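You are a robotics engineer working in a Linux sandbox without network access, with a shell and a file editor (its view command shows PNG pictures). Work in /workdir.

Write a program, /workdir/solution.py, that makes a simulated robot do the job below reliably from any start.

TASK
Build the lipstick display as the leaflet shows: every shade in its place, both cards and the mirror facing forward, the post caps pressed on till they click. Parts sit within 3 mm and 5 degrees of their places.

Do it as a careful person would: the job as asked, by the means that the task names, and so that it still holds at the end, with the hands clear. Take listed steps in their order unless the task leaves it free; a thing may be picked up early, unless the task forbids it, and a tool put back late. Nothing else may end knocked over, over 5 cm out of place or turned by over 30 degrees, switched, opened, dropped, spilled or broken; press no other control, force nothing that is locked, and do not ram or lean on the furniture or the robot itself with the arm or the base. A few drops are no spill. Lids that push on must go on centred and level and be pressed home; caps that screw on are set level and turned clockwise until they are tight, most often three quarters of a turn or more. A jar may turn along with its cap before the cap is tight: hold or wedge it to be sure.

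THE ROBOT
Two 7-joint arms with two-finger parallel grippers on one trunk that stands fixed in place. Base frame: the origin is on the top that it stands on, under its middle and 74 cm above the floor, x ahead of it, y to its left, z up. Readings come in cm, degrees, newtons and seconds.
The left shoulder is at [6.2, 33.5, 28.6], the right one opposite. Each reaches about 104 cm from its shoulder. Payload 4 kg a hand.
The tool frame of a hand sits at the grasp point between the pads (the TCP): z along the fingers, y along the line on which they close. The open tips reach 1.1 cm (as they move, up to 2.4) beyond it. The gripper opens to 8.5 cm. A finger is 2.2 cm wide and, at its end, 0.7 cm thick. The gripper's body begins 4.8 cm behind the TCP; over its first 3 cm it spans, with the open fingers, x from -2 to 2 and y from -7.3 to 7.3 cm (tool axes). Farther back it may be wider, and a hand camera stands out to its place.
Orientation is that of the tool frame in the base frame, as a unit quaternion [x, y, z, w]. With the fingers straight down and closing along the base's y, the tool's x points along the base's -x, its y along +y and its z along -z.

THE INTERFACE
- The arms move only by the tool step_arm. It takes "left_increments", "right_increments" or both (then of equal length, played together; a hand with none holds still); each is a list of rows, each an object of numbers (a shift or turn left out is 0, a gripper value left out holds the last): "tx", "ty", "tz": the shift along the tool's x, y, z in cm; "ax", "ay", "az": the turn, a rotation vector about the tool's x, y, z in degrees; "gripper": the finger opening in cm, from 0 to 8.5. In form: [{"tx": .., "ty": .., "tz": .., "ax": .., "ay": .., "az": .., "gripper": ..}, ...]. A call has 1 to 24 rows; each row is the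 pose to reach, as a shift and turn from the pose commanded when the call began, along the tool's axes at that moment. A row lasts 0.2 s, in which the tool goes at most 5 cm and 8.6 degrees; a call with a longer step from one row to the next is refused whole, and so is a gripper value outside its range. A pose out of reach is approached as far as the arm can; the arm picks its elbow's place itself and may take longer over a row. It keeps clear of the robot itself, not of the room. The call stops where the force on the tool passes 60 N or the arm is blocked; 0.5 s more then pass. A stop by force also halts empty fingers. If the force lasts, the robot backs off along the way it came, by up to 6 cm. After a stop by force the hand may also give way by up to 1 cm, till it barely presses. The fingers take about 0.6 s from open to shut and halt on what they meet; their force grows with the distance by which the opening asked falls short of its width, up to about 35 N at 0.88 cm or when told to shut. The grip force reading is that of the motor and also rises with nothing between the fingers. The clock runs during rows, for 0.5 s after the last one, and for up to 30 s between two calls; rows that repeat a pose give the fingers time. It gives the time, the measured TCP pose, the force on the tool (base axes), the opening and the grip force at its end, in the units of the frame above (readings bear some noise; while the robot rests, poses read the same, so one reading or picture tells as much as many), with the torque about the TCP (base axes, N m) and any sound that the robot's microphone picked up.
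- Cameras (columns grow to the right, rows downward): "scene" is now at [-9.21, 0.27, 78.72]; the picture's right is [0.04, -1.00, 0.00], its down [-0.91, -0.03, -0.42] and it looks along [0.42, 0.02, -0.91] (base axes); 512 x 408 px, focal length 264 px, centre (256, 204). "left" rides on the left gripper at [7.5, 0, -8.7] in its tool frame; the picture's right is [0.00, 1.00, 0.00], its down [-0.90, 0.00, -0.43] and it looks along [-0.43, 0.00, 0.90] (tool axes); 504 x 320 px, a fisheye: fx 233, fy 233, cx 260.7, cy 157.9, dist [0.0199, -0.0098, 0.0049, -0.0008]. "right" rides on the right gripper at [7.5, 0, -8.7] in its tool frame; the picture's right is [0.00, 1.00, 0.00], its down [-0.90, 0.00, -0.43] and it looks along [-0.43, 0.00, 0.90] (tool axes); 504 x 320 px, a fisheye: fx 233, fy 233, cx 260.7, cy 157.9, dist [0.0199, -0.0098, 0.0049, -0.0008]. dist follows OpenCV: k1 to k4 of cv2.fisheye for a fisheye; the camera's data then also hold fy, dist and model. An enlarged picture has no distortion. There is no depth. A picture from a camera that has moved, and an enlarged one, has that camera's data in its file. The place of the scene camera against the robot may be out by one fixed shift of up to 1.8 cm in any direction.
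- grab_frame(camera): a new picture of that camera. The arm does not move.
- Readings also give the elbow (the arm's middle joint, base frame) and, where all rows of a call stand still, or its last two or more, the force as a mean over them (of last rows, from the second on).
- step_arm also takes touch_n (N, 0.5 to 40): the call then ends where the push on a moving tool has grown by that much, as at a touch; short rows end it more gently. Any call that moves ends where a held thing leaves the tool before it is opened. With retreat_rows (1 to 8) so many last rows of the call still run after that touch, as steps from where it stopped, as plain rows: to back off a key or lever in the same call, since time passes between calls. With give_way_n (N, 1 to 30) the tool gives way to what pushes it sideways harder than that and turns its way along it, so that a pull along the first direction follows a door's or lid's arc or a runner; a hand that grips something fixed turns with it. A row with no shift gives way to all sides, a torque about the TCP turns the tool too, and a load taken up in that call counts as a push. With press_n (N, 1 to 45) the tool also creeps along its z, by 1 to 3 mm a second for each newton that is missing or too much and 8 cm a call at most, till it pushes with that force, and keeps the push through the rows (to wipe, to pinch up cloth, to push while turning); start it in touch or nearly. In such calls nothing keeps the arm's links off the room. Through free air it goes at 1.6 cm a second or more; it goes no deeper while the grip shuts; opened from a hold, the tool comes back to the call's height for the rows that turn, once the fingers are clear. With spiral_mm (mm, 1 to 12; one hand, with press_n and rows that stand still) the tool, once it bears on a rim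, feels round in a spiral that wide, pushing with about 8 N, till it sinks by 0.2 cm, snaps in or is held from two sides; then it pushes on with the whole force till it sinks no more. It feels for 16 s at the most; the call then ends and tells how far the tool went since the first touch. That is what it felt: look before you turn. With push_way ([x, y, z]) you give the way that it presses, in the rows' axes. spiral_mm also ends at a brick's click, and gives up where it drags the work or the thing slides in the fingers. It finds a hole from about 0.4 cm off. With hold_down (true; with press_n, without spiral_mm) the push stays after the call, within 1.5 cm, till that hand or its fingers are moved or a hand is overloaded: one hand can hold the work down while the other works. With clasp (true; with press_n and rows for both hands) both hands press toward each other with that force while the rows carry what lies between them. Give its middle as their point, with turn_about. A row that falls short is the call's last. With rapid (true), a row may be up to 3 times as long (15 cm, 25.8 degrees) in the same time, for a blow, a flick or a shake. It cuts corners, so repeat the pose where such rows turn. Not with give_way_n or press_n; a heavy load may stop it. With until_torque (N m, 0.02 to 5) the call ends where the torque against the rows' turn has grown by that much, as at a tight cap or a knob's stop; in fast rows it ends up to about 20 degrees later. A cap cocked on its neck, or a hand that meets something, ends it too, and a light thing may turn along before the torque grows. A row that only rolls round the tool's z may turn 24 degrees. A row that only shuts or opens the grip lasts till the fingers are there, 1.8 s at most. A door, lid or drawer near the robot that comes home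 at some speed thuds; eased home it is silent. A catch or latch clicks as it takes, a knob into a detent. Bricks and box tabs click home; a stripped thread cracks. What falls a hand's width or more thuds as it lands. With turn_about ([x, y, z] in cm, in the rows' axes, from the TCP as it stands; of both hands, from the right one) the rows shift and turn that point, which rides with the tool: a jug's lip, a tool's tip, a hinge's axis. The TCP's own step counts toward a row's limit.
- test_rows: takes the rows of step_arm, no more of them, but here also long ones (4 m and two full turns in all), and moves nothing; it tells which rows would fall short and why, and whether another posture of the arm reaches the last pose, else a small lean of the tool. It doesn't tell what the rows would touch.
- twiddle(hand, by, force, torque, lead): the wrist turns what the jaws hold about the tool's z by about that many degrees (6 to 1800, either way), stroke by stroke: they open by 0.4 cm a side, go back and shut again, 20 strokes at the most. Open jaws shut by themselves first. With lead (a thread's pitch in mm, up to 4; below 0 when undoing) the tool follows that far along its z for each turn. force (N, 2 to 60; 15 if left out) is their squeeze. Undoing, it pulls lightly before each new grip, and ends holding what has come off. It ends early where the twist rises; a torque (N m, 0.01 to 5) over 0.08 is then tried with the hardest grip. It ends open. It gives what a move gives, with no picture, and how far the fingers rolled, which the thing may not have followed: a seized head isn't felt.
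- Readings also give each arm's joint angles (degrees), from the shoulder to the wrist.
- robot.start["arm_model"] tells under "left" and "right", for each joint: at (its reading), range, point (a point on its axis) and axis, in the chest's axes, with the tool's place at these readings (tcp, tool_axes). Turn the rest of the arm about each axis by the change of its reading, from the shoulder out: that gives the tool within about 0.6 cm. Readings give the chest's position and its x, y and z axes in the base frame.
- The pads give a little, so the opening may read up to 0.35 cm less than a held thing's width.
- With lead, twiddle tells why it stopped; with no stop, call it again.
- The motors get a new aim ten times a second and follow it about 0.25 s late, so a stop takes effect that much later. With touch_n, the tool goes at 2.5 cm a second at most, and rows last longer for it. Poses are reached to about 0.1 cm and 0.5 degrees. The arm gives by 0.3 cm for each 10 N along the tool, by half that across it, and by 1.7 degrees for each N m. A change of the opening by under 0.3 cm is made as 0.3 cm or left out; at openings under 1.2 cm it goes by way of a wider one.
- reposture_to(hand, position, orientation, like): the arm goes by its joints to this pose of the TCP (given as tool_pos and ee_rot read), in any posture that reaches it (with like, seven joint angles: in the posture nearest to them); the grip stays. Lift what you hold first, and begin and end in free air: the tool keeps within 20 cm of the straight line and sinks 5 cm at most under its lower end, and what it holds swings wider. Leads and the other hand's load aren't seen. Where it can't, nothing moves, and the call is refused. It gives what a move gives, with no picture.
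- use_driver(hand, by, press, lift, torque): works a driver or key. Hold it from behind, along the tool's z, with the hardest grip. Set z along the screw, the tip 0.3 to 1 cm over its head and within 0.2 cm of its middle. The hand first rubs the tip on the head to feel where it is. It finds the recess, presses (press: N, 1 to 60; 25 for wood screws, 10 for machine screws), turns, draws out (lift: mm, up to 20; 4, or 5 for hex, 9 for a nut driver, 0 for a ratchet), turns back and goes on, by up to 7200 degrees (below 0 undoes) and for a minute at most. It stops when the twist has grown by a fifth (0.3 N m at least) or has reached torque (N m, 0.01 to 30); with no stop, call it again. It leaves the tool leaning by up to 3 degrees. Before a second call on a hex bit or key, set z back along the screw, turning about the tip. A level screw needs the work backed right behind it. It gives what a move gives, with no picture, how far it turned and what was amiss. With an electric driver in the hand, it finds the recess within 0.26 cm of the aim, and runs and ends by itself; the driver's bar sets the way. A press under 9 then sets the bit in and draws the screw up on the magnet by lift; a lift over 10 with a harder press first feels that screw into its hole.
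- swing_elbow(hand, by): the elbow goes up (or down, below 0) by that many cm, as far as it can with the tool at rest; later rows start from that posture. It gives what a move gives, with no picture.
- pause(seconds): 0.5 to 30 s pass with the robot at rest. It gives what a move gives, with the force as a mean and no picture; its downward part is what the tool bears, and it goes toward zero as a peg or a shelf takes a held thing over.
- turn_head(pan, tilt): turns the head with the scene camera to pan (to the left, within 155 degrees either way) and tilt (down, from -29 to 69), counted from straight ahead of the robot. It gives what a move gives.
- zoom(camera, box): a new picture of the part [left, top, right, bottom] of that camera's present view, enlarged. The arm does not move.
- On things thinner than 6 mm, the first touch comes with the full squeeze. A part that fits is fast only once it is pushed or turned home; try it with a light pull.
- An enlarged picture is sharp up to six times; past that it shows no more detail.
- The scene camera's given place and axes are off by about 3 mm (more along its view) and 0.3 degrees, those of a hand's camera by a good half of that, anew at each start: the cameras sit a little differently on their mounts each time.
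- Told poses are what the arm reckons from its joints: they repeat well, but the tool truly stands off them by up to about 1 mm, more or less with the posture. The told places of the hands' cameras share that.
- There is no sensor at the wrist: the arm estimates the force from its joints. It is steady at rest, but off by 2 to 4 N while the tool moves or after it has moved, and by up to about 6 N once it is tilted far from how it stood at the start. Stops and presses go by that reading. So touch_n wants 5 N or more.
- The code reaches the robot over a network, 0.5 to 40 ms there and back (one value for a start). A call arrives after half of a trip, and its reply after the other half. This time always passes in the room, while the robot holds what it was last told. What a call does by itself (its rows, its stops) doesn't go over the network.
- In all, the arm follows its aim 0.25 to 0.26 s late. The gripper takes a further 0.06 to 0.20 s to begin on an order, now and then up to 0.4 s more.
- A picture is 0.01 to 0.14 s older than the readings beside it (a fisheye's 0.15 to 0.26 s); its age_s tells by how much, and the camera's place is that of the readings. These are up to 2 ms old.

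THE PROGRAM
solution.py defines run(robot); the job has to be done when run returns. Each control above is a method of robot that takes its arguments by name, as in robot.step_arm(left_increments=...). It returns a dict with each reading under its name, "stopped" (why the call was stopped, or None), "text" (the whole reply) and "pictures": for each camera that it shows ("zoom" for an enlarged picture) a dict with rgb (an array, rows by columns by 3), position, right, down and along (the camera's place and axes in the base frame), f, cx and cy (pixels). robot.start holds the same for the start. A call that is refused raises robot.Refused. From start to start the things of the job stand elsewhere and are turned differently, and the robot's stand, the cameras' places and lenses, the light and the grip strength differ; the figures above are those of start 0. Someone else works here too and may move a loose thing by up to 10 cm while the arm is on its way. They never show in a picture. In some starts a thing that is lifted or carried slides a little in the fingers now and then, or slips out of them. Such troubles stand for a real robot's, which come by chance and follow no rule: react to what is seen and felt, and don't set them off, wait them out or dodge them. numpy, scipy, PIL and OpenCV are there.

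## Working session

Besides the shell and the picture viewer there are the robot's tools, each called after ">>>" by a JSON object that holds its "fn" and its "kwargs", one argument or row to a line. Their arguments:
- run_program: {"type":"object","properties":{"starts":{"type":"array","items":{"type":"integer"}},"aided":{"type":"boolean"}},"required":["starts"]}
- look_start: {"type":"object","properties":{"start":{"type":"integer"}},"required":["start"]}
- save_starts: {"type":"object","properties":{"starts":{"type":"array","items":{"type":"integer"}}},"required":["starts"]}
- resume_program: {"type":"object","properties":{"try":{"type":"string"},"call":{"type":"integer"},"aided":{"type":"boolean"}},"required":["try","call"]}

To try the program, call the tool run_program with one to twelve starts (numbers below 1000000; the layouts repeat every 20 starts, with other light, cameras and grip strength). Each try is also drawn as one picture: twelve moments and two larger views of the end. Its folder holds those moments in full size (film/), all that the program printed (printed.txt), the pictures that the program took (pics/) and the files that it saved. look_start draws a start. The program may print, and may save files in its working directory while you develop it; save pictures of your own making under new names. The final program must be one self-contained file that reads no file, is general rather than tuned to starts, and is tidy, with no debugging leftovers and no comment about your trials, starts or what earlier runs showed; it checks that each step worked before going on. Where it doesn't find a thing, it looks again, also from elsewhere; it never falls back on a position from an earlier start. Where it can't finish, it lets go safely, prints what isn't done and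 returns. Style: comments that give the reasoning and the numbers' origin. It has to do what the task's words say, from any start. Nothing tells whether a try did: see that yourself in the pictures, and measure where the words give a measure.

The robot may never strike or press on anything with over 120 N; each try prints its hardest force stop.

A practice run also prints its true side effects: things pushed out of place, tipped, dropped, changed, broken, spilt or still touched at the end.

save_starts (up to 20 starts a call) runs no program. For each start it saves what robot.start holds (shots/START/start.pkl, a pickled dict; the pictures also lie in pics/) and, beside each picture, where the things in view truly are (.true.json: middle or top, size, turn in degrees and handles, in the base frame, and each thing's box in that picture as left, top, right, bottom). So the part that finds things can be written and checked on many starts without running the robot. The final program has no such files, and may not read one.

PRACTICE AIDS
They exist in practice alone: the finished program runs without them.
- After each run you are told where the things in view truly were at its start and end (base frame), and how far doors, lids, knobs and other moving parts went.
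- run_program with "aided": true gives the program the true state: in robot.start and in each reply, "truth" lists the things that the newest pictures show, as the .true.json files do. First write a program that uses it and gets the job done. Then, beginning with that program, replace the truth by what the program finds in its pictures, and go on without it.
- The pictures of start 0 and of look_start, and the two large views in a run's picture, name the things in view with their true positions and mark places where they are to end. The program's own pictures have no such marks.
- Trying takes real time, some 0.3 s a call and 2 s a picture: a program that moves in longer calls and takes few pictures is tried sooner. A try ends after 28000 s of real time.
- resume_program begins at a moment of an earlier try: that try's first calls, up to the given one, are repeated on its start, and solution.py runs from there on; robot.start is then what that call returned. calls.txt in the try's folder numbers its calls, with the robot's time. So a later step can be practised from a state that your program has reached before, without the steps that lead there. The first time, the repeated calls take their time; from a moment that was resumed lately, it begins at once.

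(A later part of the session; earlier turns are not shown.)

```bash
cd /workdir; cat src/j_handler.py
```

```text
# ---------------------------------------------------------------------------------------------------------------------
# Taking and placing
# ---------------------------------------------------------------------------------------------------------------------

# The holes leave 0.06 cm a side, about what a picture tells. A foot that lands on the rim is lifted and tried again at
# these offsets along and across the camera's view; along it, a picture tells least.
HOPS = sorted(itertools.product((0, 0.1, -0.1, 0.2, -0.2, 0.3, -0.3), (0, 0.07, -0.07, 0.14, -0.14)),
              key=lambda hop: norm(np.multiply(hop, (0.7, 1))))[:21]
HOVER = 3.5         # the height over its place at which a thing arrives; it may have slid down by up to 2.5 cm


def hovers(thing, hand, opening):
    """The heights over a grasp from which the hand looks at a thing: over all parts, just over this one, and round it."""
    tips = lowest(finger_solids(opening), hand)
    over_all, over_it = OVER_PARTS + 0.5 - tips, carry(thing.pose, thing.corners)[:, 2].max() + 1.5 - tips
    return [over_all, over_it, 0] if over_all > over_it + 2.5 else [max(over_all, over_it), 0]


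class Handler(Finder):
    def choose(self, thing, places):
        """A plan whose ways are free and that the robot itself finds within reach, or None. Tight ways come last."""
        cloud = self.cloud(thing)
        for rooms, barred in self.barred.items():
            for _ in range(12):
                if (plan := plan_move(self.arms, thing, thing.pose, places, cloud, barred)) is None:
                    break
                pick, put = thing.pose @ plan.spin @ plan.grasp.hand, plan.place @ plan.grasp.hand
                solids = hand_solids(plan.opening) + placed(thing.solids, inverse(plan.grasp.hand))
                if self.can_go(plan.arm, [pick, put], solids, cloud, rooms):
                    return plan
                barred.append((plan.arm, put if self.can_go(plan.arm, [pick], solids, cloud, rooms) else pick))
        return None

    def look_again(self, arm, thing, reach, twist):
        """Checks that a thing rests where it is thought to, and notes just where."""
        arm.rest()
        view = self.look_at(arm, thing, thing.pose, 1.0)
        found, quality = self.settle(thing, thing.pose, [view], reach, twist)
        if quality < SEEN:
            raise Lost(f"the {thing.name} is not at the place where it should be", thing.pose)
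        thing.pose = found
        return view

    def take(self, thing, plan):
        """Comes down on a thing in stages with a look at each, since it may be moved while the arm is on its way."""
        arm, grasp = plan.arm, plan.spin @ plan.grasp.hand
        rises = hovers(thing, thing.pose @ grasp, plan.opening)
        self.travel(arm, shift(z=rises[0]) @ thing.pose @ grasp, plan.opening)
        for last, rise in zip([None] + rises, rises):
            if last:
                self.move(arm, [shift(z=last) @ thing.pose @ grasp])
                self.move(arm, [shift(z=rise) @ thing.pose @ grasp], step=0.5, touch_n=8)
            reach = 0.3 if last or thing not in self.loose else 0.7
            twist = 1 if thing not in self.loose else 3 if last or thing.period != 90 else 10
            self.look_again(arm, thing, reach, twist)
        self.move(arm, [thing.pose @ grasp])
        arm.squeeze(0)
        arm.rest()
        width, view = arm.width, self.look_at(arm, thing, thing.pose)
        found, quality = self.settle(thing, thing.pose, [view], 0.15, 0)
        if abs(width - plan.grasp.width) > 0.2 or quality < SEEN:
            arm.squeeze(plan.opening)
            raise Lost(f"the fingers closed to {width:.1f} cm, not on the {thing.name}", thing.pose)
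        self.hold = Hold(arm, thing, inverse(view.hand) @ found @ plan.spin, width, [found @ plan.spin])
        thing.pose = None
        self.move(arm, [shift(z=3) @ arm.pose], step=0.6)

    def regard(self):
        """Looks how the held thing sits now, since it can slide down between the pads and swing about them. Tells
        whether it is seen there; a card, edge-on, counts as seen."""
        hold = self.hold
        self.check_hold()
        view, screens = self.look_at(hold.arm, hold.thing, hold.pose), self.screens()
        pads = level(view.hand @ shift(z=finger_reach(hold.width) - 0.9)) @ turn(z=yaw_of(view.hand))
        sits = inverse(pads) @ hold.pose
        solids = placed(hold.thing.solids, sits)
        slide, swing = hold.thing.slack
        reach = (0, 0.1, slide / 12, 0.3, swing / 10, 0.2)
        found, quality = fit(solids, pads, [view], reach, screens)
        for drop in (0, 2)[:1 + (hold.overlap > 2.5)] if slide else ():
            slid, _ = fit(solids, shift(z=-drop) @ pads, [view], (0, 0, slide, 0, swing, 0), screens)
            slid, better = fit(solids, slid, [view], reach, screens)
            if better > quality + 0.02 + 0.08 * drop:       # in doubt it has not moved
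                found, quality = slid, better
        if quality > SEEN:
            hold.grip = inverse(view.hand) @ found @ sits
        return quality > SEEN or hold.thing.flat

    def sight(self, place, depth, holders):
        """The place as this hand's camera sees it from here; each posture has its own error of up to 1 mm."""
        if not holders:
            return place
        hold, frame = self.hold, level(place)
        foot = hold.thing.corners[:, :2].max(0)
        view = hold.arm.look(carry(place, lattice(*np.outer(foot + 4, (1, -1)), [depth])))
        solids = [solid for holder in holders for solid in placed(holder.solids, inverse(frame) @ holder.pose)]
        found, quality = fit(solids, frame, [view], (0.2, 0.2, 0, 0, 0, 0.2 * (foot.max() > 5)),
                             self.screens(*holders) + placed(hold.thing.solids, hold.pose))
        return found @ inverse(frame) @ place if quality > 0.5 else place

    def overhang(self):
        """How far along itself the held card's end is off. That end is the first step in colour along the top edge: it
        measures 4 or more in the smooth picture, and shade on the card stays under 1.3. NaN if it is not seen."""
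        hold, steps = self.hold, np.arange(-1.5, 1.5, 0.02)
        view = self.look_at(hold.arm, hold.thing, hold.pose, 1.5)
        side, (_, end, top) = np.sign(carry(inverse(hold.pose), view.eye)[1]), hold.thing.corners.max(0)
        pixels = view.pixels(carry(hold.pose, lattice([0], side * (end + steps), [top])))
        colours = sample(view.smooth, pixels[None])[0]
        slope = norm(colours[4:] - colours[:-4])
        first = np.argmax(slope > 2)
        seen = slope[first] > 2 and view.holds(pixels).all()
        return side * steps[first + np.argmax(slope[first:first + 8]) + 2] if seen else np.nan

    def level_out(self, rim, narrow):
        """Sets a card down beside its slot: that swings it level between the pads and tells its height. On the narrow
        tops of the posts one end may find no hold, which shows as a touch that comes late or not at all."""
        hold, arm, beside = self.hold, self.hold.arm, rim @ shift(x=-0.62)      # midway from groove to post's face
        for height in (HOVER, 1, 1, 1):
            self.move(arm, [hold.hand_at(shift(z=height) @ beside)])
            # It takes up to 8 N at a card's end to swing it; under twice that force the arm gives by 0.5 cm.
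            touched = arm.touch(hold.hand_at(shift(z=-0.9 if narrow else -2) @ beside), 0.15, 16)
            arm.rest()
            self.check_hold()
            late = rim[2, 3] - hold.pose[2, 3]
            print(hold.thing.name, "levelled at", (inverse(beside) @ hold.pose)[:3, 3].round(2), round(self.overhang(), 2), round(hold.overlap, 2))
            if not touched or narrow and late > 0.17:
                break
            hold.grip = inverse(arm.pose) @ shift(z=late) @ hold.pose
            hold.grip = hold.grip @ shift(y=np.nan_to_num(self.overhang()))
            self.move(arm, [shift(z=1) @ arm.pose], step=0.5)
            if narrow and hold.overlap < 1.2:       # held by so little, it would swing in the grooves
                break
            if abs(late) < 0.15:        # a card that has not slid touches within 0.06 cm
                return
        raise Trouble(f"the {hold.thing.name} hangs askew")

    def sink(self, aim, depth):
        """Lowers the held thing from just over the rim till it touches; tells whether that is on the floor."""
        hold, arm, narrow = self.hold, self.hold.arm, depth == GROOVE
        foot = hold.thing.corners[hold.thing.corners[:, 2] < 1]
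        entered = depth - (1.5 if narrow else 0.6)
        for height, step, touch in ((entered, 0.1, TOUCH), (-0.6, 0.2, TOUCH), (-0.6, 0.1, 2 * TOUCH)):
            if arm.touch(hold.hand_at(shift(z=height) @ aim), step, touch) or height < 0 or arm.reply["stopped"]:
                arm.rest()
                self.regard()
                gap = carry(hold.pose, foot)[:, 2].max() - aim[2, 3]
                print(hold.thing.name, "foot at", (inverse(level(aim)) @ hold.pose)[:3, 3].round(2), round(gap, 2))
                if gap < 0.45 or gap > depth - 0.3:
                    return gap < 0.45
            if narrow and not abs(self.overhang()) < 0.1:       # it may swing under less force than can be felt
                raise Trouble(f"the {hold.thing.name} has caught with one end")
        return False

    def lower(self, place, depth, holders=()):
        """Brings the held thing down into a hole of this depth; returns where it then stands."""
        hold, arm = self.hold, self.hold.arm
        hold.rests += [place, shift(z=depth) @ place]
        self.travel(arm, hold.hand_at(shift(z=depth + HOVER) @ place))
        self.regard()
        for hop in [(0, 0)] + HOPS:
            if hold.thing.flat:
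                self.level_out(shift(z=depth) @ self.sight(place, depth, holders), depth == GROOVE)
            self.move(arm, [hold.hand_at(shift(z=depth + 1) @ place)])
            arm.rest()
            if not self.regard():
                raise Trouble(f"the {hold.thing.name} is not seen between the fingers")
            seen = self.sight(place, depth, holders)
            aim = shift(*carry(turn(z=yaw_of(arm.pose)), (*hop, 0))) @ seen
            for height in (0.7, 0.4):       # the second move makes up for what the first has missed
                self.move(arm, [hold.hand_at(shift(z=depth + height) @ aim)])
            if self.sink(aim, depth):
                return seen
            self.move(arm, [shift(z=max(place[2, 3] + depth + 2.5 - hold.pose[2, 3], 0.5)) @ arm.pose], step=0.6)
        raise Trouble(f"the {hold.thing.name} does not go in")

    def let_go(self, place, away=(0, 0, 1)):
        """Opens the fingers, draws back and checks that the thing rests at its place."""
        (arm, thing, width), self.hold = (self.hold.arm, self.hold.thing, self.hold.width), None
        thing.pose = place
        arm.squeeze(float(np.clip(width + LET_GO, 1.3, WIDE)))      # under 1.2 cm the fingers go by way of a wider opening
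        if thing is self.mirror and width > 1.2:        # held by its stem, it has its disc right over the fingers
            self.move(arm, [arm.pose @ shift(z=-1.5)], step=0.5)
        self.move(arm, [shift(*np.multiply(away, 7)) @ arm.pose], step=1.0)
        if thing.flat:      # edge-on, a card shows neither its height nor its slope
            self.go_to_any([shift(*step) @ arm.pose for step in lattice((-7, -9), [0], (1, 4, 7))], round(arm.width, 1))
        return self.look_again(self.working, thing, *(0.7, 4) if lies(place) else (0.25, 1))

    def touch_down(self, place):
        """Lowers the held thing till it touches a flat top."""
        hold, arm = self.hold, self.hold.arm
        hold.rests.append(place)
        self.travel(arm, hold.hand_at(shift(z=HOVER) @ place))
        self.regard()
        self.move(arm, [hold.hand_at(shift(z=1) @ place)])
        if not arm.touch(hold.hand_at(shift(z=-1.5) @ place)):
            self.check_hold()
            raise Trouble(f"the {hold.thing.name} does not touch down")
        return place

    def free_spots(self, thing, stances):
        """Spot by spot, the poses in which the thing has room on the bare table. Spots on the way from the thing to
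        where both arms work best come first."""
        def roomy(frame):
            cells = ((carry(frame, thing.skin)[:, :2] - TABLE_LOW) / Chart.CELL).astype(int)
            return all(cv2.pointPolygonTest(self.table, (x, y), True) > 2 for x, y, _ in carry(frame, thing.corners)) \
                and self.bare[tuple(cells.T)].mean() > 0.6 and clearance(thing.solids, shift(z=1) @ frame, cloud, 3.1) > 3

        cloud, here = self.cloud(thing), (self.hold or thing).pose[:2, 3]
        spots = lattice(range(12, 60, 5), range(-55, 60, 5), [0])[:, :2]
        for x, y in spots[np.argsort(norm(spots - (24, 0)) + 0.7 * norm(spots - here))]:
            if poses := list(filter(roomy, (shift(x, y) @ stance for stance in stances))):
                yield poses

    def stop_over(self, thing, stances, onward):
        """Sets a thing on a free spot in one of the stances, from where it can be brought on to one of the places
        that onward tells for that pose. Tells whether there was such a spot."""
        cloud = self.cloud(thing)
        for poses in itertools.islice(self.free_spots(thing, stances), 30):
            while plan := self.choose(thing, poses):
                if plan_move(self.arms, thing, plan.place, onward(plan.place), cloud, self.barred[ROOMY]):
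                    self.take(thing, plan)
                    self.let_go(self.touch_down(plan.place))
                    return True
                poses = [frame for frame in poses if frame is not plan.place]
        return False

    def put_back(self, thing):
        """Frees the hand: the held thing goes back to where it was taken from, or else onto a free spot, or else
        straight down."""
        home, arm = self.hold.rests[0], self.hold.arm
        in_rack = thing in self.racked and abs(home[2, 3] - RACK_FLOOR) < 0.2 and not lies(home)
        stance = shift(*-carry(home, thing.middle)[:2], -carry(home, thing.skin)[:, 2].min()) @ home
        spots = (poses[0] for poses in self.free_spots(thing, [stance]))
        for place in itertools.chain([home], itertools.islice(spots, 20)):
            try:
                return self.let_go(self.lower(home, RACK_TOP - RACK_FLOOR) if in_rack and place is home else self.touch_down(place))
            except Trouble:
                if not self.hold:
                    raise
        arm.touch(shift(z=-arm.pose[2, 3]) @ arm.pose, 0.3)
        self.let_go(self.hold.pose)


# ---------------------------------------------------------------------------------------------------------------------
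# Getting at a thing that has fallen
# ---------------------------------------------------------------------------------------------------------------------

DRAG_OPENING, SCOOP_OPENING = 1.3, 4.0


def fingertips_on(spots, heading):
    """Poses that put the lowest part of the fingertips on one of the spots, square to a heading; the upright first."""
    tips = lattice((-1.1, 1.1), np.multiply((-1, 1), DRAG_OPENING / 2 + 0.7), [finger_reach(DRAG_OPENING)])
    for (pitch, roll), yaw in itertools.product(((0, 0), (20, 0), (-20, 0), (0, 20), (0, -20), (40, 0), (-40, 0)), QUARTERS):
        hand = fingers_down(heading + yaw, pitch) @ turn(x=roll)
        corners = carry(hand, tips)
        toe = corners[corners[:, 2] < corners[:, 2].min() + 0.05].mean(0)
        yield from (shift(*spot - toe) @ hand for spot in spots)


def scoops(card, frame):
    """Ways to take a lying card by its faces at the frame's top edge: one pad goes under that edge and tips the card up
    to 45 or 60 degrees, where both can close on it. Each way is the raised card and the hand before, under and on it."""
    slope, edge = 90 - tilt_of(frame), card.size[2] * UP
    for angle in np.maximum(np.subtract((45, 60), slope), 0) if slope > -10 else ():
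        raised = level(frame) @ turn(*angle * unit(cross(frame[:3, 2], UP))) @ pose(axes=frame[:3, :3])
        lift = carry(raised, edge) - carry(frame, edge)
        aside = raised[:3, 0] * np.sign(raised[2, 0]) * min(SCOOP_OPENING / 2 - 0.45, norm(lift))
        for grasp in card.low_grasps:
            under = shift(*aside - lift) @ raised @ grasp.hand
            yield raised, [under @ shift(z=-4), under, raised @ grasp.hand]


class Fetcher(Handler):
    def easiest(self, choices, opening, cloud):
        """Of choices that each end with a list of poses for the hand, those that an arm can follow, the easiest first."""
        def rate(arm, hands):
            cost = 0
            for hand in hands:
                cost += strain(arm, hand, opening, cloud) if cost < np.inf else 0
            return cost

        rated = [(rate(arm, choice[-1]), arm, choice) for choice in choices for arm in self.arms]
        return [(arm, *choice) for cost, arm, choice in sorted(rated, key=lambda item: item[0]) if cost < np.inf][:8]

    def drag(self, thing, steps, floor=None):
        """Presses the fingertips on a lying thing and draws it along by the first of the level steps that is free. With
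        a floor, they press only where that bears the thing. Returns only if no hand can do so."""
        cloud, axes = self.cloud(thing), np.argsort(-thing.size)
        skin, ground = carry(thing.pose, thing.skin), RACK_TOP if floor else carry(thing.pose, thing.skin)[:, 2].min()
        shares = lattice((0, 0.2, -0.2), (0, 0.25, -0.25, 0.42, -0.42) if floor else [0], [0])[:, np.argsort(axes)]
        spots = [skin[norm((skin - spot)[:, :2]) < 0.5] for spot in carry(thing.pose, thing.middle + shares * thing.size)]
        spots = [np.r_[near[:, :2].mean(0), near[:, 2].max()] for near in spots if len(near)]
        above = cloud[cloud[:, 2] > ground + 0.3]
        for step in steps:
            gaps = [clearance(thing.solids, shift(*share * step[:2], 0.2) @ thing.pose, above) for share in np.linspace(0, 1, 7)]
            borne = [spot for spot in spots if not floor or floor.gaps(np.r_[(spot + step)[:2], 1]) < -0.5]
            hands = fingertips_on(borne if min(gaps) > min(gaps[0], 0.1) - 0.1 else [], bearing_of(thing.pose[:3, axes[0]]))
            choices = [[[shift(*share * step) @ hand for share in (0, 1, 0.5)]] for hand in hands]
            for arm, (hand, *_) in self.easiest(choices, DRAG_OPENING, cloud):
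                if self.can_go(arm, [shift(z=3) @ hand], hand_solids(DRAG_OPENING), cloud, ROOMY + TIGHT):
                    self.travel(arm, shift(z=3) @ hand, DRAG_OPENING)
                    self.look_again(arm, thing, 0.3, 2)
                    self.move(arm, [shift(z=1) @ hand])
                    if arm.touch(shift(z=-1) @ hand):
                        arm.press(TOUCH, step)
                    self.move(arm, [shift(z=3) @ arm.pose], step=0.5)
                    raise Lost(f"the {thing.name} lay out of the fingers' reach and has been drawn aside",
                               shift(*step) @ thing.pose, thing.pose)

    def draw_clear(self, thing):
        """Drags a thing that lies too close to others to where the fingers fit round it."""
        def graspable(step):
            return any(strain(arm, shift(*step) @ thing.pose @ spin @ grasp.hand, min(grasp.width + 2, WIDE), cloud) < np.inf
                       for grasp in thing.low_grasps for spin in thing.spins()[::2] for arm in self.arms)

        cloud = self.cloud(thing)
        steps = sorted((*circle(3, 0), *circle(6, 0), *circle(10, 0)), key=lambda step: norm(step) / 4
                       - clearance(thing.solids, shift(*step[:2], 5) @ thing.pose, cloud, 6))
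        self.drag(thing, filter(graspable, steps))

    def scoop(self, card, frame, rest):
        """Takes a fallen card at the frame's top edge, if a hand can; the hold then counts from that frame."""
        cloud = self.cloud(card)
        for arm, raised, hands in self.easiest(scoops(card, frame), SCOOP_OPENING, cloud):
            if self.can_go(arm, hands[:1], hand_solids(SCOOP_OPENING), cloud, ROOMY + TIGHT):
                before = card.pose
                self.travel(arm, hands[0], SCOOP_OPENING)
                self.look_again(arm, card, 0.3, 2)
                raised, _, *way = (card.pose @ inverse(before) @ frame for frame in (raised, *hands))
                card.pose, card.haunts = None, (card.pose,)
                self.move(arm, way, step=0.4, touch_n=10)
                arm.squeeze(0)
                if abs(arm.width - card.size[0]) > 0.15:
                    raise Lost(f"the fingers closed to {arm.width:.1f} cm, not on the {card.name}", before)
                self.hold = Hold(arm, card, inverse(arm.pose) @ raised, arm.width, [rest])
                self.move(arm, [shift(z=3) @ arm.pose], step=0.6)
                return True
        return False

    def tip_over(self, card):
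        """Leans a card that is held upside down on the rack and lets it fall flat, with its top edge to the rear, where
        a hand gets under it best."""
        hold, cloud = self.hold, self.cloud()
        for y, yaw in itertools.product((0, 2.5, 5), (0, 180)):
            leaning, *fall = (self.rack.pose @ shift(3.5, y, RACK_TOP + 0.1) @ turn(y=-lean) @ turn(z=yaw) for lean in (25, 60, 90))
            if all(clearance(card.solids, shift(z=1) @ frame, cloud) > 0.3 for frame in (leaning, *fall)) \
                    and strain(hold.arm, hold.hand_at(leaning), 1.3, cloud) < np.inf:
                self.touch_down(leaning)
                return self.let_go(fall[-1] @ card.flipped(0, 1, 0), -hold.arm.pose[:3, 2])
        raise Trouble(f"there is no room to turn the {card.name} over")

    def draw_to_edge(self, card):
        """Drags a card that lies on the rack till one of its long edges juts out over the rack's side."""
        cloud, top = self.cloud(card), placed(self.rack.solids, self.rack.pose)[0]
        middle = carry(card.pose, card.middle)
        along = carry(inverse(self.rack.pose), middle)[1]
        for frame, side, slide in itertools.product((card.pose, card.upside_down), (1, -1), (0, 2, -2, 4, -4)):
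            # Its middle stays an eighth of its height within the rack's edge.
            goal = carry(self.rack.pose, (side * (top.half[0] - card.size[2] / 8), along + slide, RACK_TOP + 0.15))
            heading = turn(z=yaw_of(frame))
            flat = shift(*goal) @ heading @ turn(y=90 * np.sign(frame[:3, 2] @ heading[:3, 0])) @ shift(*-card.middle)
            if abs(along + slide) < 9 and self.easiest(scoops(card, flat), SCOOP_OPENING, cloud):
                self.drag(card, [(goal - middle) * (1, 1, 0)], top)

    def right_card(self, card):
        """One move toward getting a fallen card back into its slot in the rack. It would buckle if it were gripped by
        its edges, so it can only be taken where a finger gets under one of them."""
        slot = self.rack.pose @ shift(*RACK_PLACES[self.racked.index(card)], RACK_FLOOR)
        if self.scoop(card, card.pose, slot):
            hold, cloud = self.hold, self.cloud()
            slot = min((slot, slot @ turn(z=180)), key=lambda way: strain(hold.arm, hold.hand_at(way), 1.3, cloud))
            self.let_go(self.lower(slot, RACK_TOP - RACK_FLOOR, [self.rack]))
        elif self.scoop(card, card.upside_down, card.upside_down):
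            self.tip_over(card)
        else:
            if carry(card.pose, card.corners)[:, 2].max() > RACK_TOP:
                self.draw_to_edge(card)
            raise Trouble(f"the {card.name} lies where no finger gets under it")
        raise Lost(f"the {card.name} had fallen and has been turned", card.pose)

    def fetch(self, thing, place):
        """Takes a thing so that it can be brought to the place, and returns that as the grasp turns it. If no one
        grasp will do, it is first stood on a free spot; if it lies in a tight place, it is even first laid on one."""
        if thing.flat and tilt_of(thing.pose) > 12:
            self.right_card(thing)
        places, upright = [place @ spin for spin in thing.spins()], [turn(z=yaw) for yaw in range(0, 360, 30)]
        flat = thing.resting([side for side in thing.sides if side[0] == 90], 30)
        stand_up = partial(self.stop_over, thing, upright, lambda _: places)
        lay_out = partial(self.stop_over, thing, flat, lambda at: [shift(*at[:2, 3]) @ stance for stance in upright])
        # Standing it up first squares a thing and shows its sides, but the mirror's stem is rather thin to stand on.
        plan = None if thing.fallen and thing is not self.mirror else self.choose(thing, places)
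        if plan is None and (thing in self.loose or thing.fallen):
            if stand_up() or thing.fallen and lay_out() and stand_up():
                if thing.marks:
                    self.identify(thing, [thing.pose], self.circle_round(thing, thing.pose[:2, 3]))
                plan = self.choose(thing, places)
            elif thing.fallen:
                self.draw_clear(thing)
        if plan is None:
            raise Trouble(f"no arm can bring the {thing.name} to its place")
        self.take(thing, plan)
        return plan.place
```

```bash
cd /workdir; cat src/a_head.py src/b_view.py src/c_arm.py
```

```text
"""Builds the lipstick display in the order of its leaflet.

Lengths are in cm, angles in degrees, forces in newtons; places are in the robot's base frame unless said otherwise.
"""
import itertools
from dataclasses import dataclass
from functools import cached_property, lru_cache, partial

import cv2
import numpy as np
from scipy.optimize import least_squares, linear_sum_assignment
from scipy.spatial.transform import Rotation

UP = np.array([0.0, 0.0, 1.0])


class Trouble(Exception):
    """A step did not work; the text says what was seen or felt."""


class Lost(Trouble):
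    """A thing is not where it should be; the haunts are poses at or near which it may have come to rest."""

    def __init__(self, text, *haunts):
        super().__init__(text)
        self.haunts = haunts


# ---------------------------------------------------------------------------------------------------------------------
# Poses, as 4 x 4 matrices
# ---------------------------------------------------------------------------------------------------------------------

def pose(place=(0, 0, 0), axes=None):
    result = np.eye(4)
    result[:3, 3] = place
    if axes is not None:
        result[:3, :3] = axes
    return result


def shift(x=0.0, y=0.0, z=0.0):
    return pose((x, y, z))


def turn(x=0.0, y=0.0, z=0.0):
    """The turn by the rotation vector (x, y, z)."""
    return pose(axes=cv2.Rodrigues(np.radians([float(x), float(y), float(z)]))[0])


def turn_of(frame):
    return Rotation.from_matrix(frame[:3, :3]).as_rotvec(degrees=True)


def inverse(frame):
    return pose(-frame[:3, :3].T @ frame[:3, 3], frame[:3, :3].T)


def carry(frame, points):
    return np.asarray(points, float) @ frame[:3, :3].T + frame[:3, 3]


def yaw_of(frame):
    """The heading of a frame, told by its y axis: that one stays level when a hand pitches."""
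    return np.degrees(np.arctan2(-frame[0, 1], frame[1, 1]))


def bearing_of(way):
    return np.degrees(np.arctan2(way[1], way[0]))


def tilt_of(frame):
    return np.degrees(np.arccos(np.clip(frame[2, 2], -1, 1)))


def wrap(angle, period=360.0):
    return (angle + period / 2) % period - period / 2


def norm(vectors):
    return np.sqrt(np.einsum("...i,...i", vectors, vectors))


def cross(a, b):
    """For two single vectors, this is ten times as quick as numpy's."""
    return np.array([a[1] * b[2] - a[2] * b[1], a[2] * b[0] - a[0] * b[2], a[0] * b[1] - a[1] * b[0]])


def unit(vectors):
    return vectors / np.maximum(norm(vectors), 1e-9)[..., None]


def fingers_down(yaw=0.0, pitch=0.0):
    """A hand's turn. At yaw 0 its camera is on the robot's side; with pitch above 0 it leans to its camera's side."""
    return turn(z=yaw) @ turn(y=180 - pitch)


def rows_apart(start, end, step=4.0):
    """How many rows of step cm and 8 degrees lie between two poses; the robot takes up to 5 cm and 8.6 degrees."""
    return max(norm(end[:3, 3] - start[:3, 3]) / step, norm(turn_of(inverse(start) @ end)) / 8)


def between(start, end, share):
    """The pose that lies this share of the straight way from start to end."""
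    result = start @ turn(*turn_of(inverse(start) @ end) * share)
    result[:3, 3] = start[:3, 3] + (end[:3, 3] - start[:3, 3]) * share
    return result



# ---------------------------------------------------------------------------------------------------------------------
# Pictures
# ---------------------------------------------------------------------------------------------------------------------

# The hand camera in the tool frame, from the robot's description; its axes are the picture's right, down and along.
CAMERA_MOUNT = pose((7.5, 0, -8.7), np.array([[0, -0.9028, -0.43], [1, 0, 0], [0, -0.43, 0.9028]]))


def camera_pose(picture):
    """The camera's pose as a picture tells it, with the rounded axes made square again."""
    left, _, right = np.linalg.svd(np.array([picture["right"], picture["down"], picture["along"]], float).T)
    return pose(picture["position"], left @ right)


def fisheye_pixels(lens, points):
    """Where points, given in the camera's frame, lie in the plain picture of a hand camera."""
    aside = np.hypot(points[:, 0], points[:, 1]) + 1e-9
    angle = np.arctan2(aside, points[:, 2])
    radius = lens["f"] * angle * (1 + sum(k * angle ** (2 * i + 2) for i, k in enumerate(lens.get("dist", ()))))
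    return points[:, :2] * (radius / aside)[:, None] + (lens["cx"], lens["cy"])


def sample(image, pixels):
    """The image's values at a table (rows by columns by 2) of pixels."""
    return cv2.remap(image, pixels.astype(np.float32), None, cv2.INTER_LINEAR, borderMode=cv2.BORDER_REPLICATE)


class View:
    """An enlarged picture (these have no distortion) with the poses of its camera and of the hand."""

    def __init__(self, picture, camera, hand, opening):
        self.rgb = np.asarray(picture["rgb"], np.uint8)
        self.focal = picture["f"]
        # Pixel centres lie at half numbers in the camera's data and at whole ones in an array.
        self.middle = np.array([picture["cx"], picture["cy"]]) - 0.5
        self.camera, self.hand, self.opening = camera, hand, opening
        self.likenesses = {}

    @property
    def eye(self):
        return self.camera[:3, 3]

    @cached_property
    def smooth(self):
        """The picture with less grain, and with its dark parts stretched so that edges show on the black base."""
        return cv2.GaussianBlur(np.sqrt(self.rgb.astype(np.float32) + 5), (0, 0), 1.0)

    @cached_property
    def grain(self):
        """The slope from which on a change in the smooth picture is more likely an edge than grain or shade."""
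        return 0.06 + 2 * np.median(norm(np.diff(self.smooth[::4], axis=1)))

    @cached_property
    def fingers(self):
        return placed(finger_solids(self.opening), self.hand, 0.1)

    @cached_property
    def weight(self):
        """How much each pixel counts: the steeper it looks down the more, and not at all where a finger is."""
        rays = np.dstack([*(np.indices(self.rgb.shape[:2])[::-1] - self.middle[:, None, None]) / self.focal,
                          np.ones(self.rgb.shape[:2])])
        return np.clip(-unit(rays) @ self.camera[2, :3], 0, 1).astype(np.float32) ** 2 * self.beside(self.fingers)

    def beside(self, solids):
        """For each pixel 0 if one of the solids covers it, else 1."""
        mask = np.ones(self.rgb.shape[:2], np.float32)
        for solid in solids:
            corners = solid.skin(100 if solid.shape == "box" else solid.half[0] / 2)
            corners = corners[carry(inverse(self.camera), corners)[:, 2] > 1]
            if len(corners):
                cv2.fillConvexPoly(mask, cv2.convexHull(self.pixels(corners).astype(np.int32)), 0)
        return mask

    def pixels(self, points, camera=None):
        camera = self.camera if camera is None else camera
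        local = (np.asarray(points, float) - camera[:3, 3]) @ camera[:3, :3]
        return self.middle + self.focal * local[..., :2] / np.maximum(local[..., 2:], 1e-3)

    def holds(self, pixels, border=2):
        return np.all((pixels >= border) & (pixels < np.array(self.rgb.shape[1::-1]) - 1 - border), axis=-1)

# ---------------------------------------------------------------------------------------------------------------------
# An arm
# ---------------------------------------------------------------------------------------------------------------------

WIDE = 8.5
TOUCH = 6       # the force reading wanders by up to 4 N
ROW_KEYS = ("tx", "ty", "tz", "ax", "ay", "az")
ROWS_A_CALL = 24
# Link lengths, from the joint axes in arm_model.
UPPER_ARM, FOREARM, WRIST_TO_TCP = 42.08, 31.43, 30.95
REACH = UPPER_ARM + FOREARM - 3.5       # nearer to straight, the elbow has to move fast
FOLDED = 24.3                           # from shoulder to wrist at the elbow's limit of 145 degrees


def wrist_of(hand):
    return hand[:3, 3] - WRIST_TO_TCP * hand[:3, 2]


class Arm:
    """Moves one hand by poses in the base frame and takes its pictures."""

    def __init__(self, robot, side):
        self.robot, self.side = robot, side
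        self.lens = robot.start["pictures"][side]
        model = robot.start["arm_model"][side]
        self.shoulder = np.array(robot.start["chest position"]) + (*model["point"][0][:2], model["point"][1][2])
        self.sign = 1 if side == "left" else -1
        self.mount = CAMERA_MOUNT       # where the camera truly sits; calibrate() finds it
        self.offset = np.zeros(3)       # from the places that this arm tells to the frame that both arms share
        self.bias = np.zeros(3)         # from the told TCP to the TCP that the told camera place stands for
        self.clicks = 0                 # how many clicks were heard while it moved
        self.note(robot.start)
        self.aim = self.pose            # the commanded pose: rows run along its axes

    def note(self, reply):
        self.reply = reply
        self.clicks += reply["text"].count("snap")
        self.told = pose(self.reading("tool_pos"), Rotation.from_quat(self.reading("ee_rot")).as_matrix())
        return reply

    def reading(self, name):
        return np.array(self.reply[f"{self.side}_{name}"], float)

    @property
    def pose(self):
        return shift(*self.offset + self.bias) @ self.told

    @property
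    def width(self):
        return float(self.reading("grip_width"))

    def call(self, name, **arguments):
        try:
            return getattr(self.robot, name)(**arguments)
        except self.robot.Refused as refusal:
            raise Trouble(f"{name} was refused: {refusal}") from None

    def rest(self, seconds=0.5):
        return self.note(self.call("pause", seconds=seconds))

    def rows(self, poses, start, grip=None):
        """Rows that take the hand from start through the poses. They count from the commanded pose, so the small gap
        between that and the measured pose is made up for."""
        result, turned = [], np.zeros(3)
        for goal in poses:
            short = turn_of(inverse(start) @ goal)      # past half a turn, the long way round is the one that is meant
            turned = min((short + laps * 360 * unit(short) for laps in (0, -1, 1)), key=lambda way: norm(way - turned))
            numbers = np.r_[self.aim[:3, :3].T @ (goal[:3, 3] - start[:3, 3]), turned]
            result.append(dict(zip(ROW_KEYS, map(float, numbers)), **({} if grip is None else {"gripper": grip})))
        return result

    def follow(self, way, step=4.0, grip=None, **options):
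        """Runs straight from pose to pose in rows of at most step cm; returns why it ended early, or None."""
        start, poses = self.pose, []
        for last, goal in zip([start] + list(way), way):
            count = max(int(np.ceil(rows_apart(last, goal, step) - 1e-6)), 1)
            poses += [between(last, goal, (i + 1) / count) for i in range(count)]
        for first in range(0, len(poses), ROWS_A_CALL):
            batch = poses[first:first + ROWS_A_CALL]
            rows = self.rows(batch, start, grip)
            self.note(self.call("step_arm", **{f"{self.side}_increments": rows}, **options))
            self.aim = self.aim @ inverse(start) @ batch[-1]
            if norm(turn_of(inverse(self.aim) @ self.pose)) > 1.0:      # twice what the arm's accuracy explains
                self.aim = self.pose
            if "out of reach" in self.reply["text"]:
                return "out of reach"
            if self.reply["stopped"]:
                return self.reply["stopped"]
            start = batch[-1]
        return None

    def touch(self, goal, step=0.1, force=TOUCH):
        """Goes toward the goal till it meets something; tells whether it did."""
        return "force" in (self.follow([goal], step=step, touch_n=force) or "")

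    def squeeze(self, opening):
        self.follow([self.pose], grip=opening)

    def press(self, force, step=(0, 0, 0)):
        """Pushes straight down with this force for 1.6 s or more, while it shifts by the step at 1 cm/s."""
        way = [shift(*np.multiply(step, (i + 1) / 8)) @ self.pose for i in range(8)]
        self.follow(way, step=0.2, press_n=force, push_way=(-UP @ self.aim[:3, :3]).tolist())

    def reaches(self, way):
        """Whether the robot says that the hand can pass through these poses from where it stands."""
        way = [self.pose] + list(way)
        while len(way) > ROWS_A_CALL + 1:       # the poses that lie closest together are left out first
            del way[1 + np.argmin([rows_apart(*pair) for pair in zip(way, way[2:])])]
        try:
            answer = self.call("test_rows", **{f"{self.side}_increments": self.rows(way[1:], way[0])})
        except Trouble:     # too many turns in all
            return False
        return "fall short" not in answer["text"]

    def raise_elbow(self):
        """With the upper arm upright, the first and third joint share an axis and drift apart in a swing. Past a
        quarter turn that would flip the shoulder, so it is undone early, which hardly moves the hand."""
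        self.note(self.call("swing_elbow", hand=self.side, by=10))
        joints, hand = self.reading("joint angles"), self.pose
        if abs(joints[2]) > 30:
            if abs(joints[2]) > 90:     # to flip back, the hand swings wide
                self.follow([shift(z=np.clip(self.headroom(hand), 0, 25)) @ hand], step=2.5)
            first = -self.sign * bearing_of(wrist_of(hand) - self.shoulder)
            like = first, joints[1] * np.cos(np.radians(joints[2])), 0, joints[3], 0, joints[5], joints[6]
            self.note(self.call("reposture_to", hand=self.side, position=self.reading("tool_pos").tolist(),
                                orientation=self.reading("ee_rot").tolist(), like=list(map(float, like))))
            self.aim = self.pose

    def headroom(self, hand):
        """How far the hand can rise from this pose before the arm is nearly straight."""
        to_wrist = wrist_of(hand) - self.shoulder
        return np.sqrt(max((REACH - 0.5) ** 2 - norm(to_wrist[:2]) ** 2, 0)) - to_wrist[2]

    def wrist_turn(self, hand):
        """How far the last joint stands from the middle of its range with the elbow up; None if out of reach."""
        to_wrist = wrist_of(hand) - self.shoulder
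        reach = norm(to_wrist)
        # The first joint ends 5 degrees short of straight back, so the wrist has to keep 12 degrees from there.
        if not FOLDED + 0.5 < reach < REACH or norm(to_wrist[:2]) < 10 or abs(bearing_of(to_wrist)) > 168:
            return None
        along, aside = unit(to_wrist), unit(cross(UP, to_wrist))
        cosine = (UPPER_ARM ** 2 + reach ** 2 - FOREARM ** 2) / (2 * UPPER_ARM * reach)
        forearm = unit(to_wrist - UPPER_ARM * (cosine * along + np.sqrt(1 - cosine ** 2) * cross(along, aside)))
        hinge = cross(forearm, hand[:3, 2])
        # A wrist that is nearly straight has to spin for a small lean, and it bends by 117 degrees at the most.
        if hinge @ aside < 0.15 or forearm @ hand[:3, 2] < np.cos(np.radians(110)):
            return None
        return np.degrees(np.arctan2(hinge @ hand[:3, 0], -hinge @ hand[:3, 1]))

    def swing(self, start, goal):
        """Poses that lead round the shoulder from start to goal and keep the first and last joint in range."""
        def polar(hand, wrist_turn):
            place, first_joint = hand[:3, 3] - self.shoulder, bearing_of(wrist_of(hand) - self.shoulder)
            bearing, yaw = first_joint, first_joint + 180 + wrist_turn
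            bearing, yaw = bearing + wrap(bearing_of(place) - bearing), yaw + wrap(yaw_of(hand) - yaw)
            return np.r_[bearing, norm(place[:2]), hand[2, 3], yaw, turn_of(inverse(fingers_down(yaw)) @ hand)]

        here = norm(start[:2, 3] - self.pose[:2, 3]) < 1 and norm(turn_of(inverse(start) @ self.pose)) < 5
        first = polar(start, -self.sign * self.reading("joint angles")[6] if here else self.wrist_turn(start) or 0)
        change = polar(goal, self.wrist_turn(goal) or 0) - first
        length = norm([np.radians(change[0]) * (first[1] + max(change[1], 0)), change[1], change[2]])
        count = int(max(length / 3.8, norm(change[3:]) / 7.5)) + 1
        return [shift(*self.shoulder[:2]) @ turn(z=bearing) @ shift(radius, 0, z) @ fingers_down(yaw - bearing) @ turn(*lean)
                for bearing, radius, z, yaw, *lean in first + np.outer(np.arange(1, count + 1) / count, change)]

    def look(self, points):
        """An enlarged picture that holds the points, as far as the camera sees them."""
        pixels = fisheye_pixels(self.lens, carry(inverse(self.pose @ self.mount), points))
        low, high = pixels.min(0), pixels.max(0)
        return self.zoom(*low, *high)

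    def look_round(self):
        """Two enlarged pictures that together show what lies under and beside the camera."""
        return [self.zoom(80, 2, 272, 192), self.zoom(249, 2, 441, 192)]

    def zoom(self, *box):
        size = np.array(self.lens["rgb"].shape[1::-1])
        low, high = np.clip(box[:2], 0, size), np.clip(box[2:], 0, size)
        half = np.maximum(high - low, size[0] / 6) / 2      # more than six times shows no more detail
        middle = np.clip((low + high) / 2, half, size - half)
        box = [int(round(edge)) for edge in (*middle - half, *middle + half)]
        picture = self.call("zoom", camera=self.side, box=box)["pictures"]["zoom"]
        # The camera's data have more digits than the tool's reading, so the hand's pose is taken from them.
        told = camera_pose(picture) @ inverse(CAMERA_MOUNT)
        self.bias = told[:3, 3] - self.told[:3, 3]
        self.told[:3, :3] = told[:3, :3]
        return View(picture, self.pose @ self.mount, self.pose, self.width)
```

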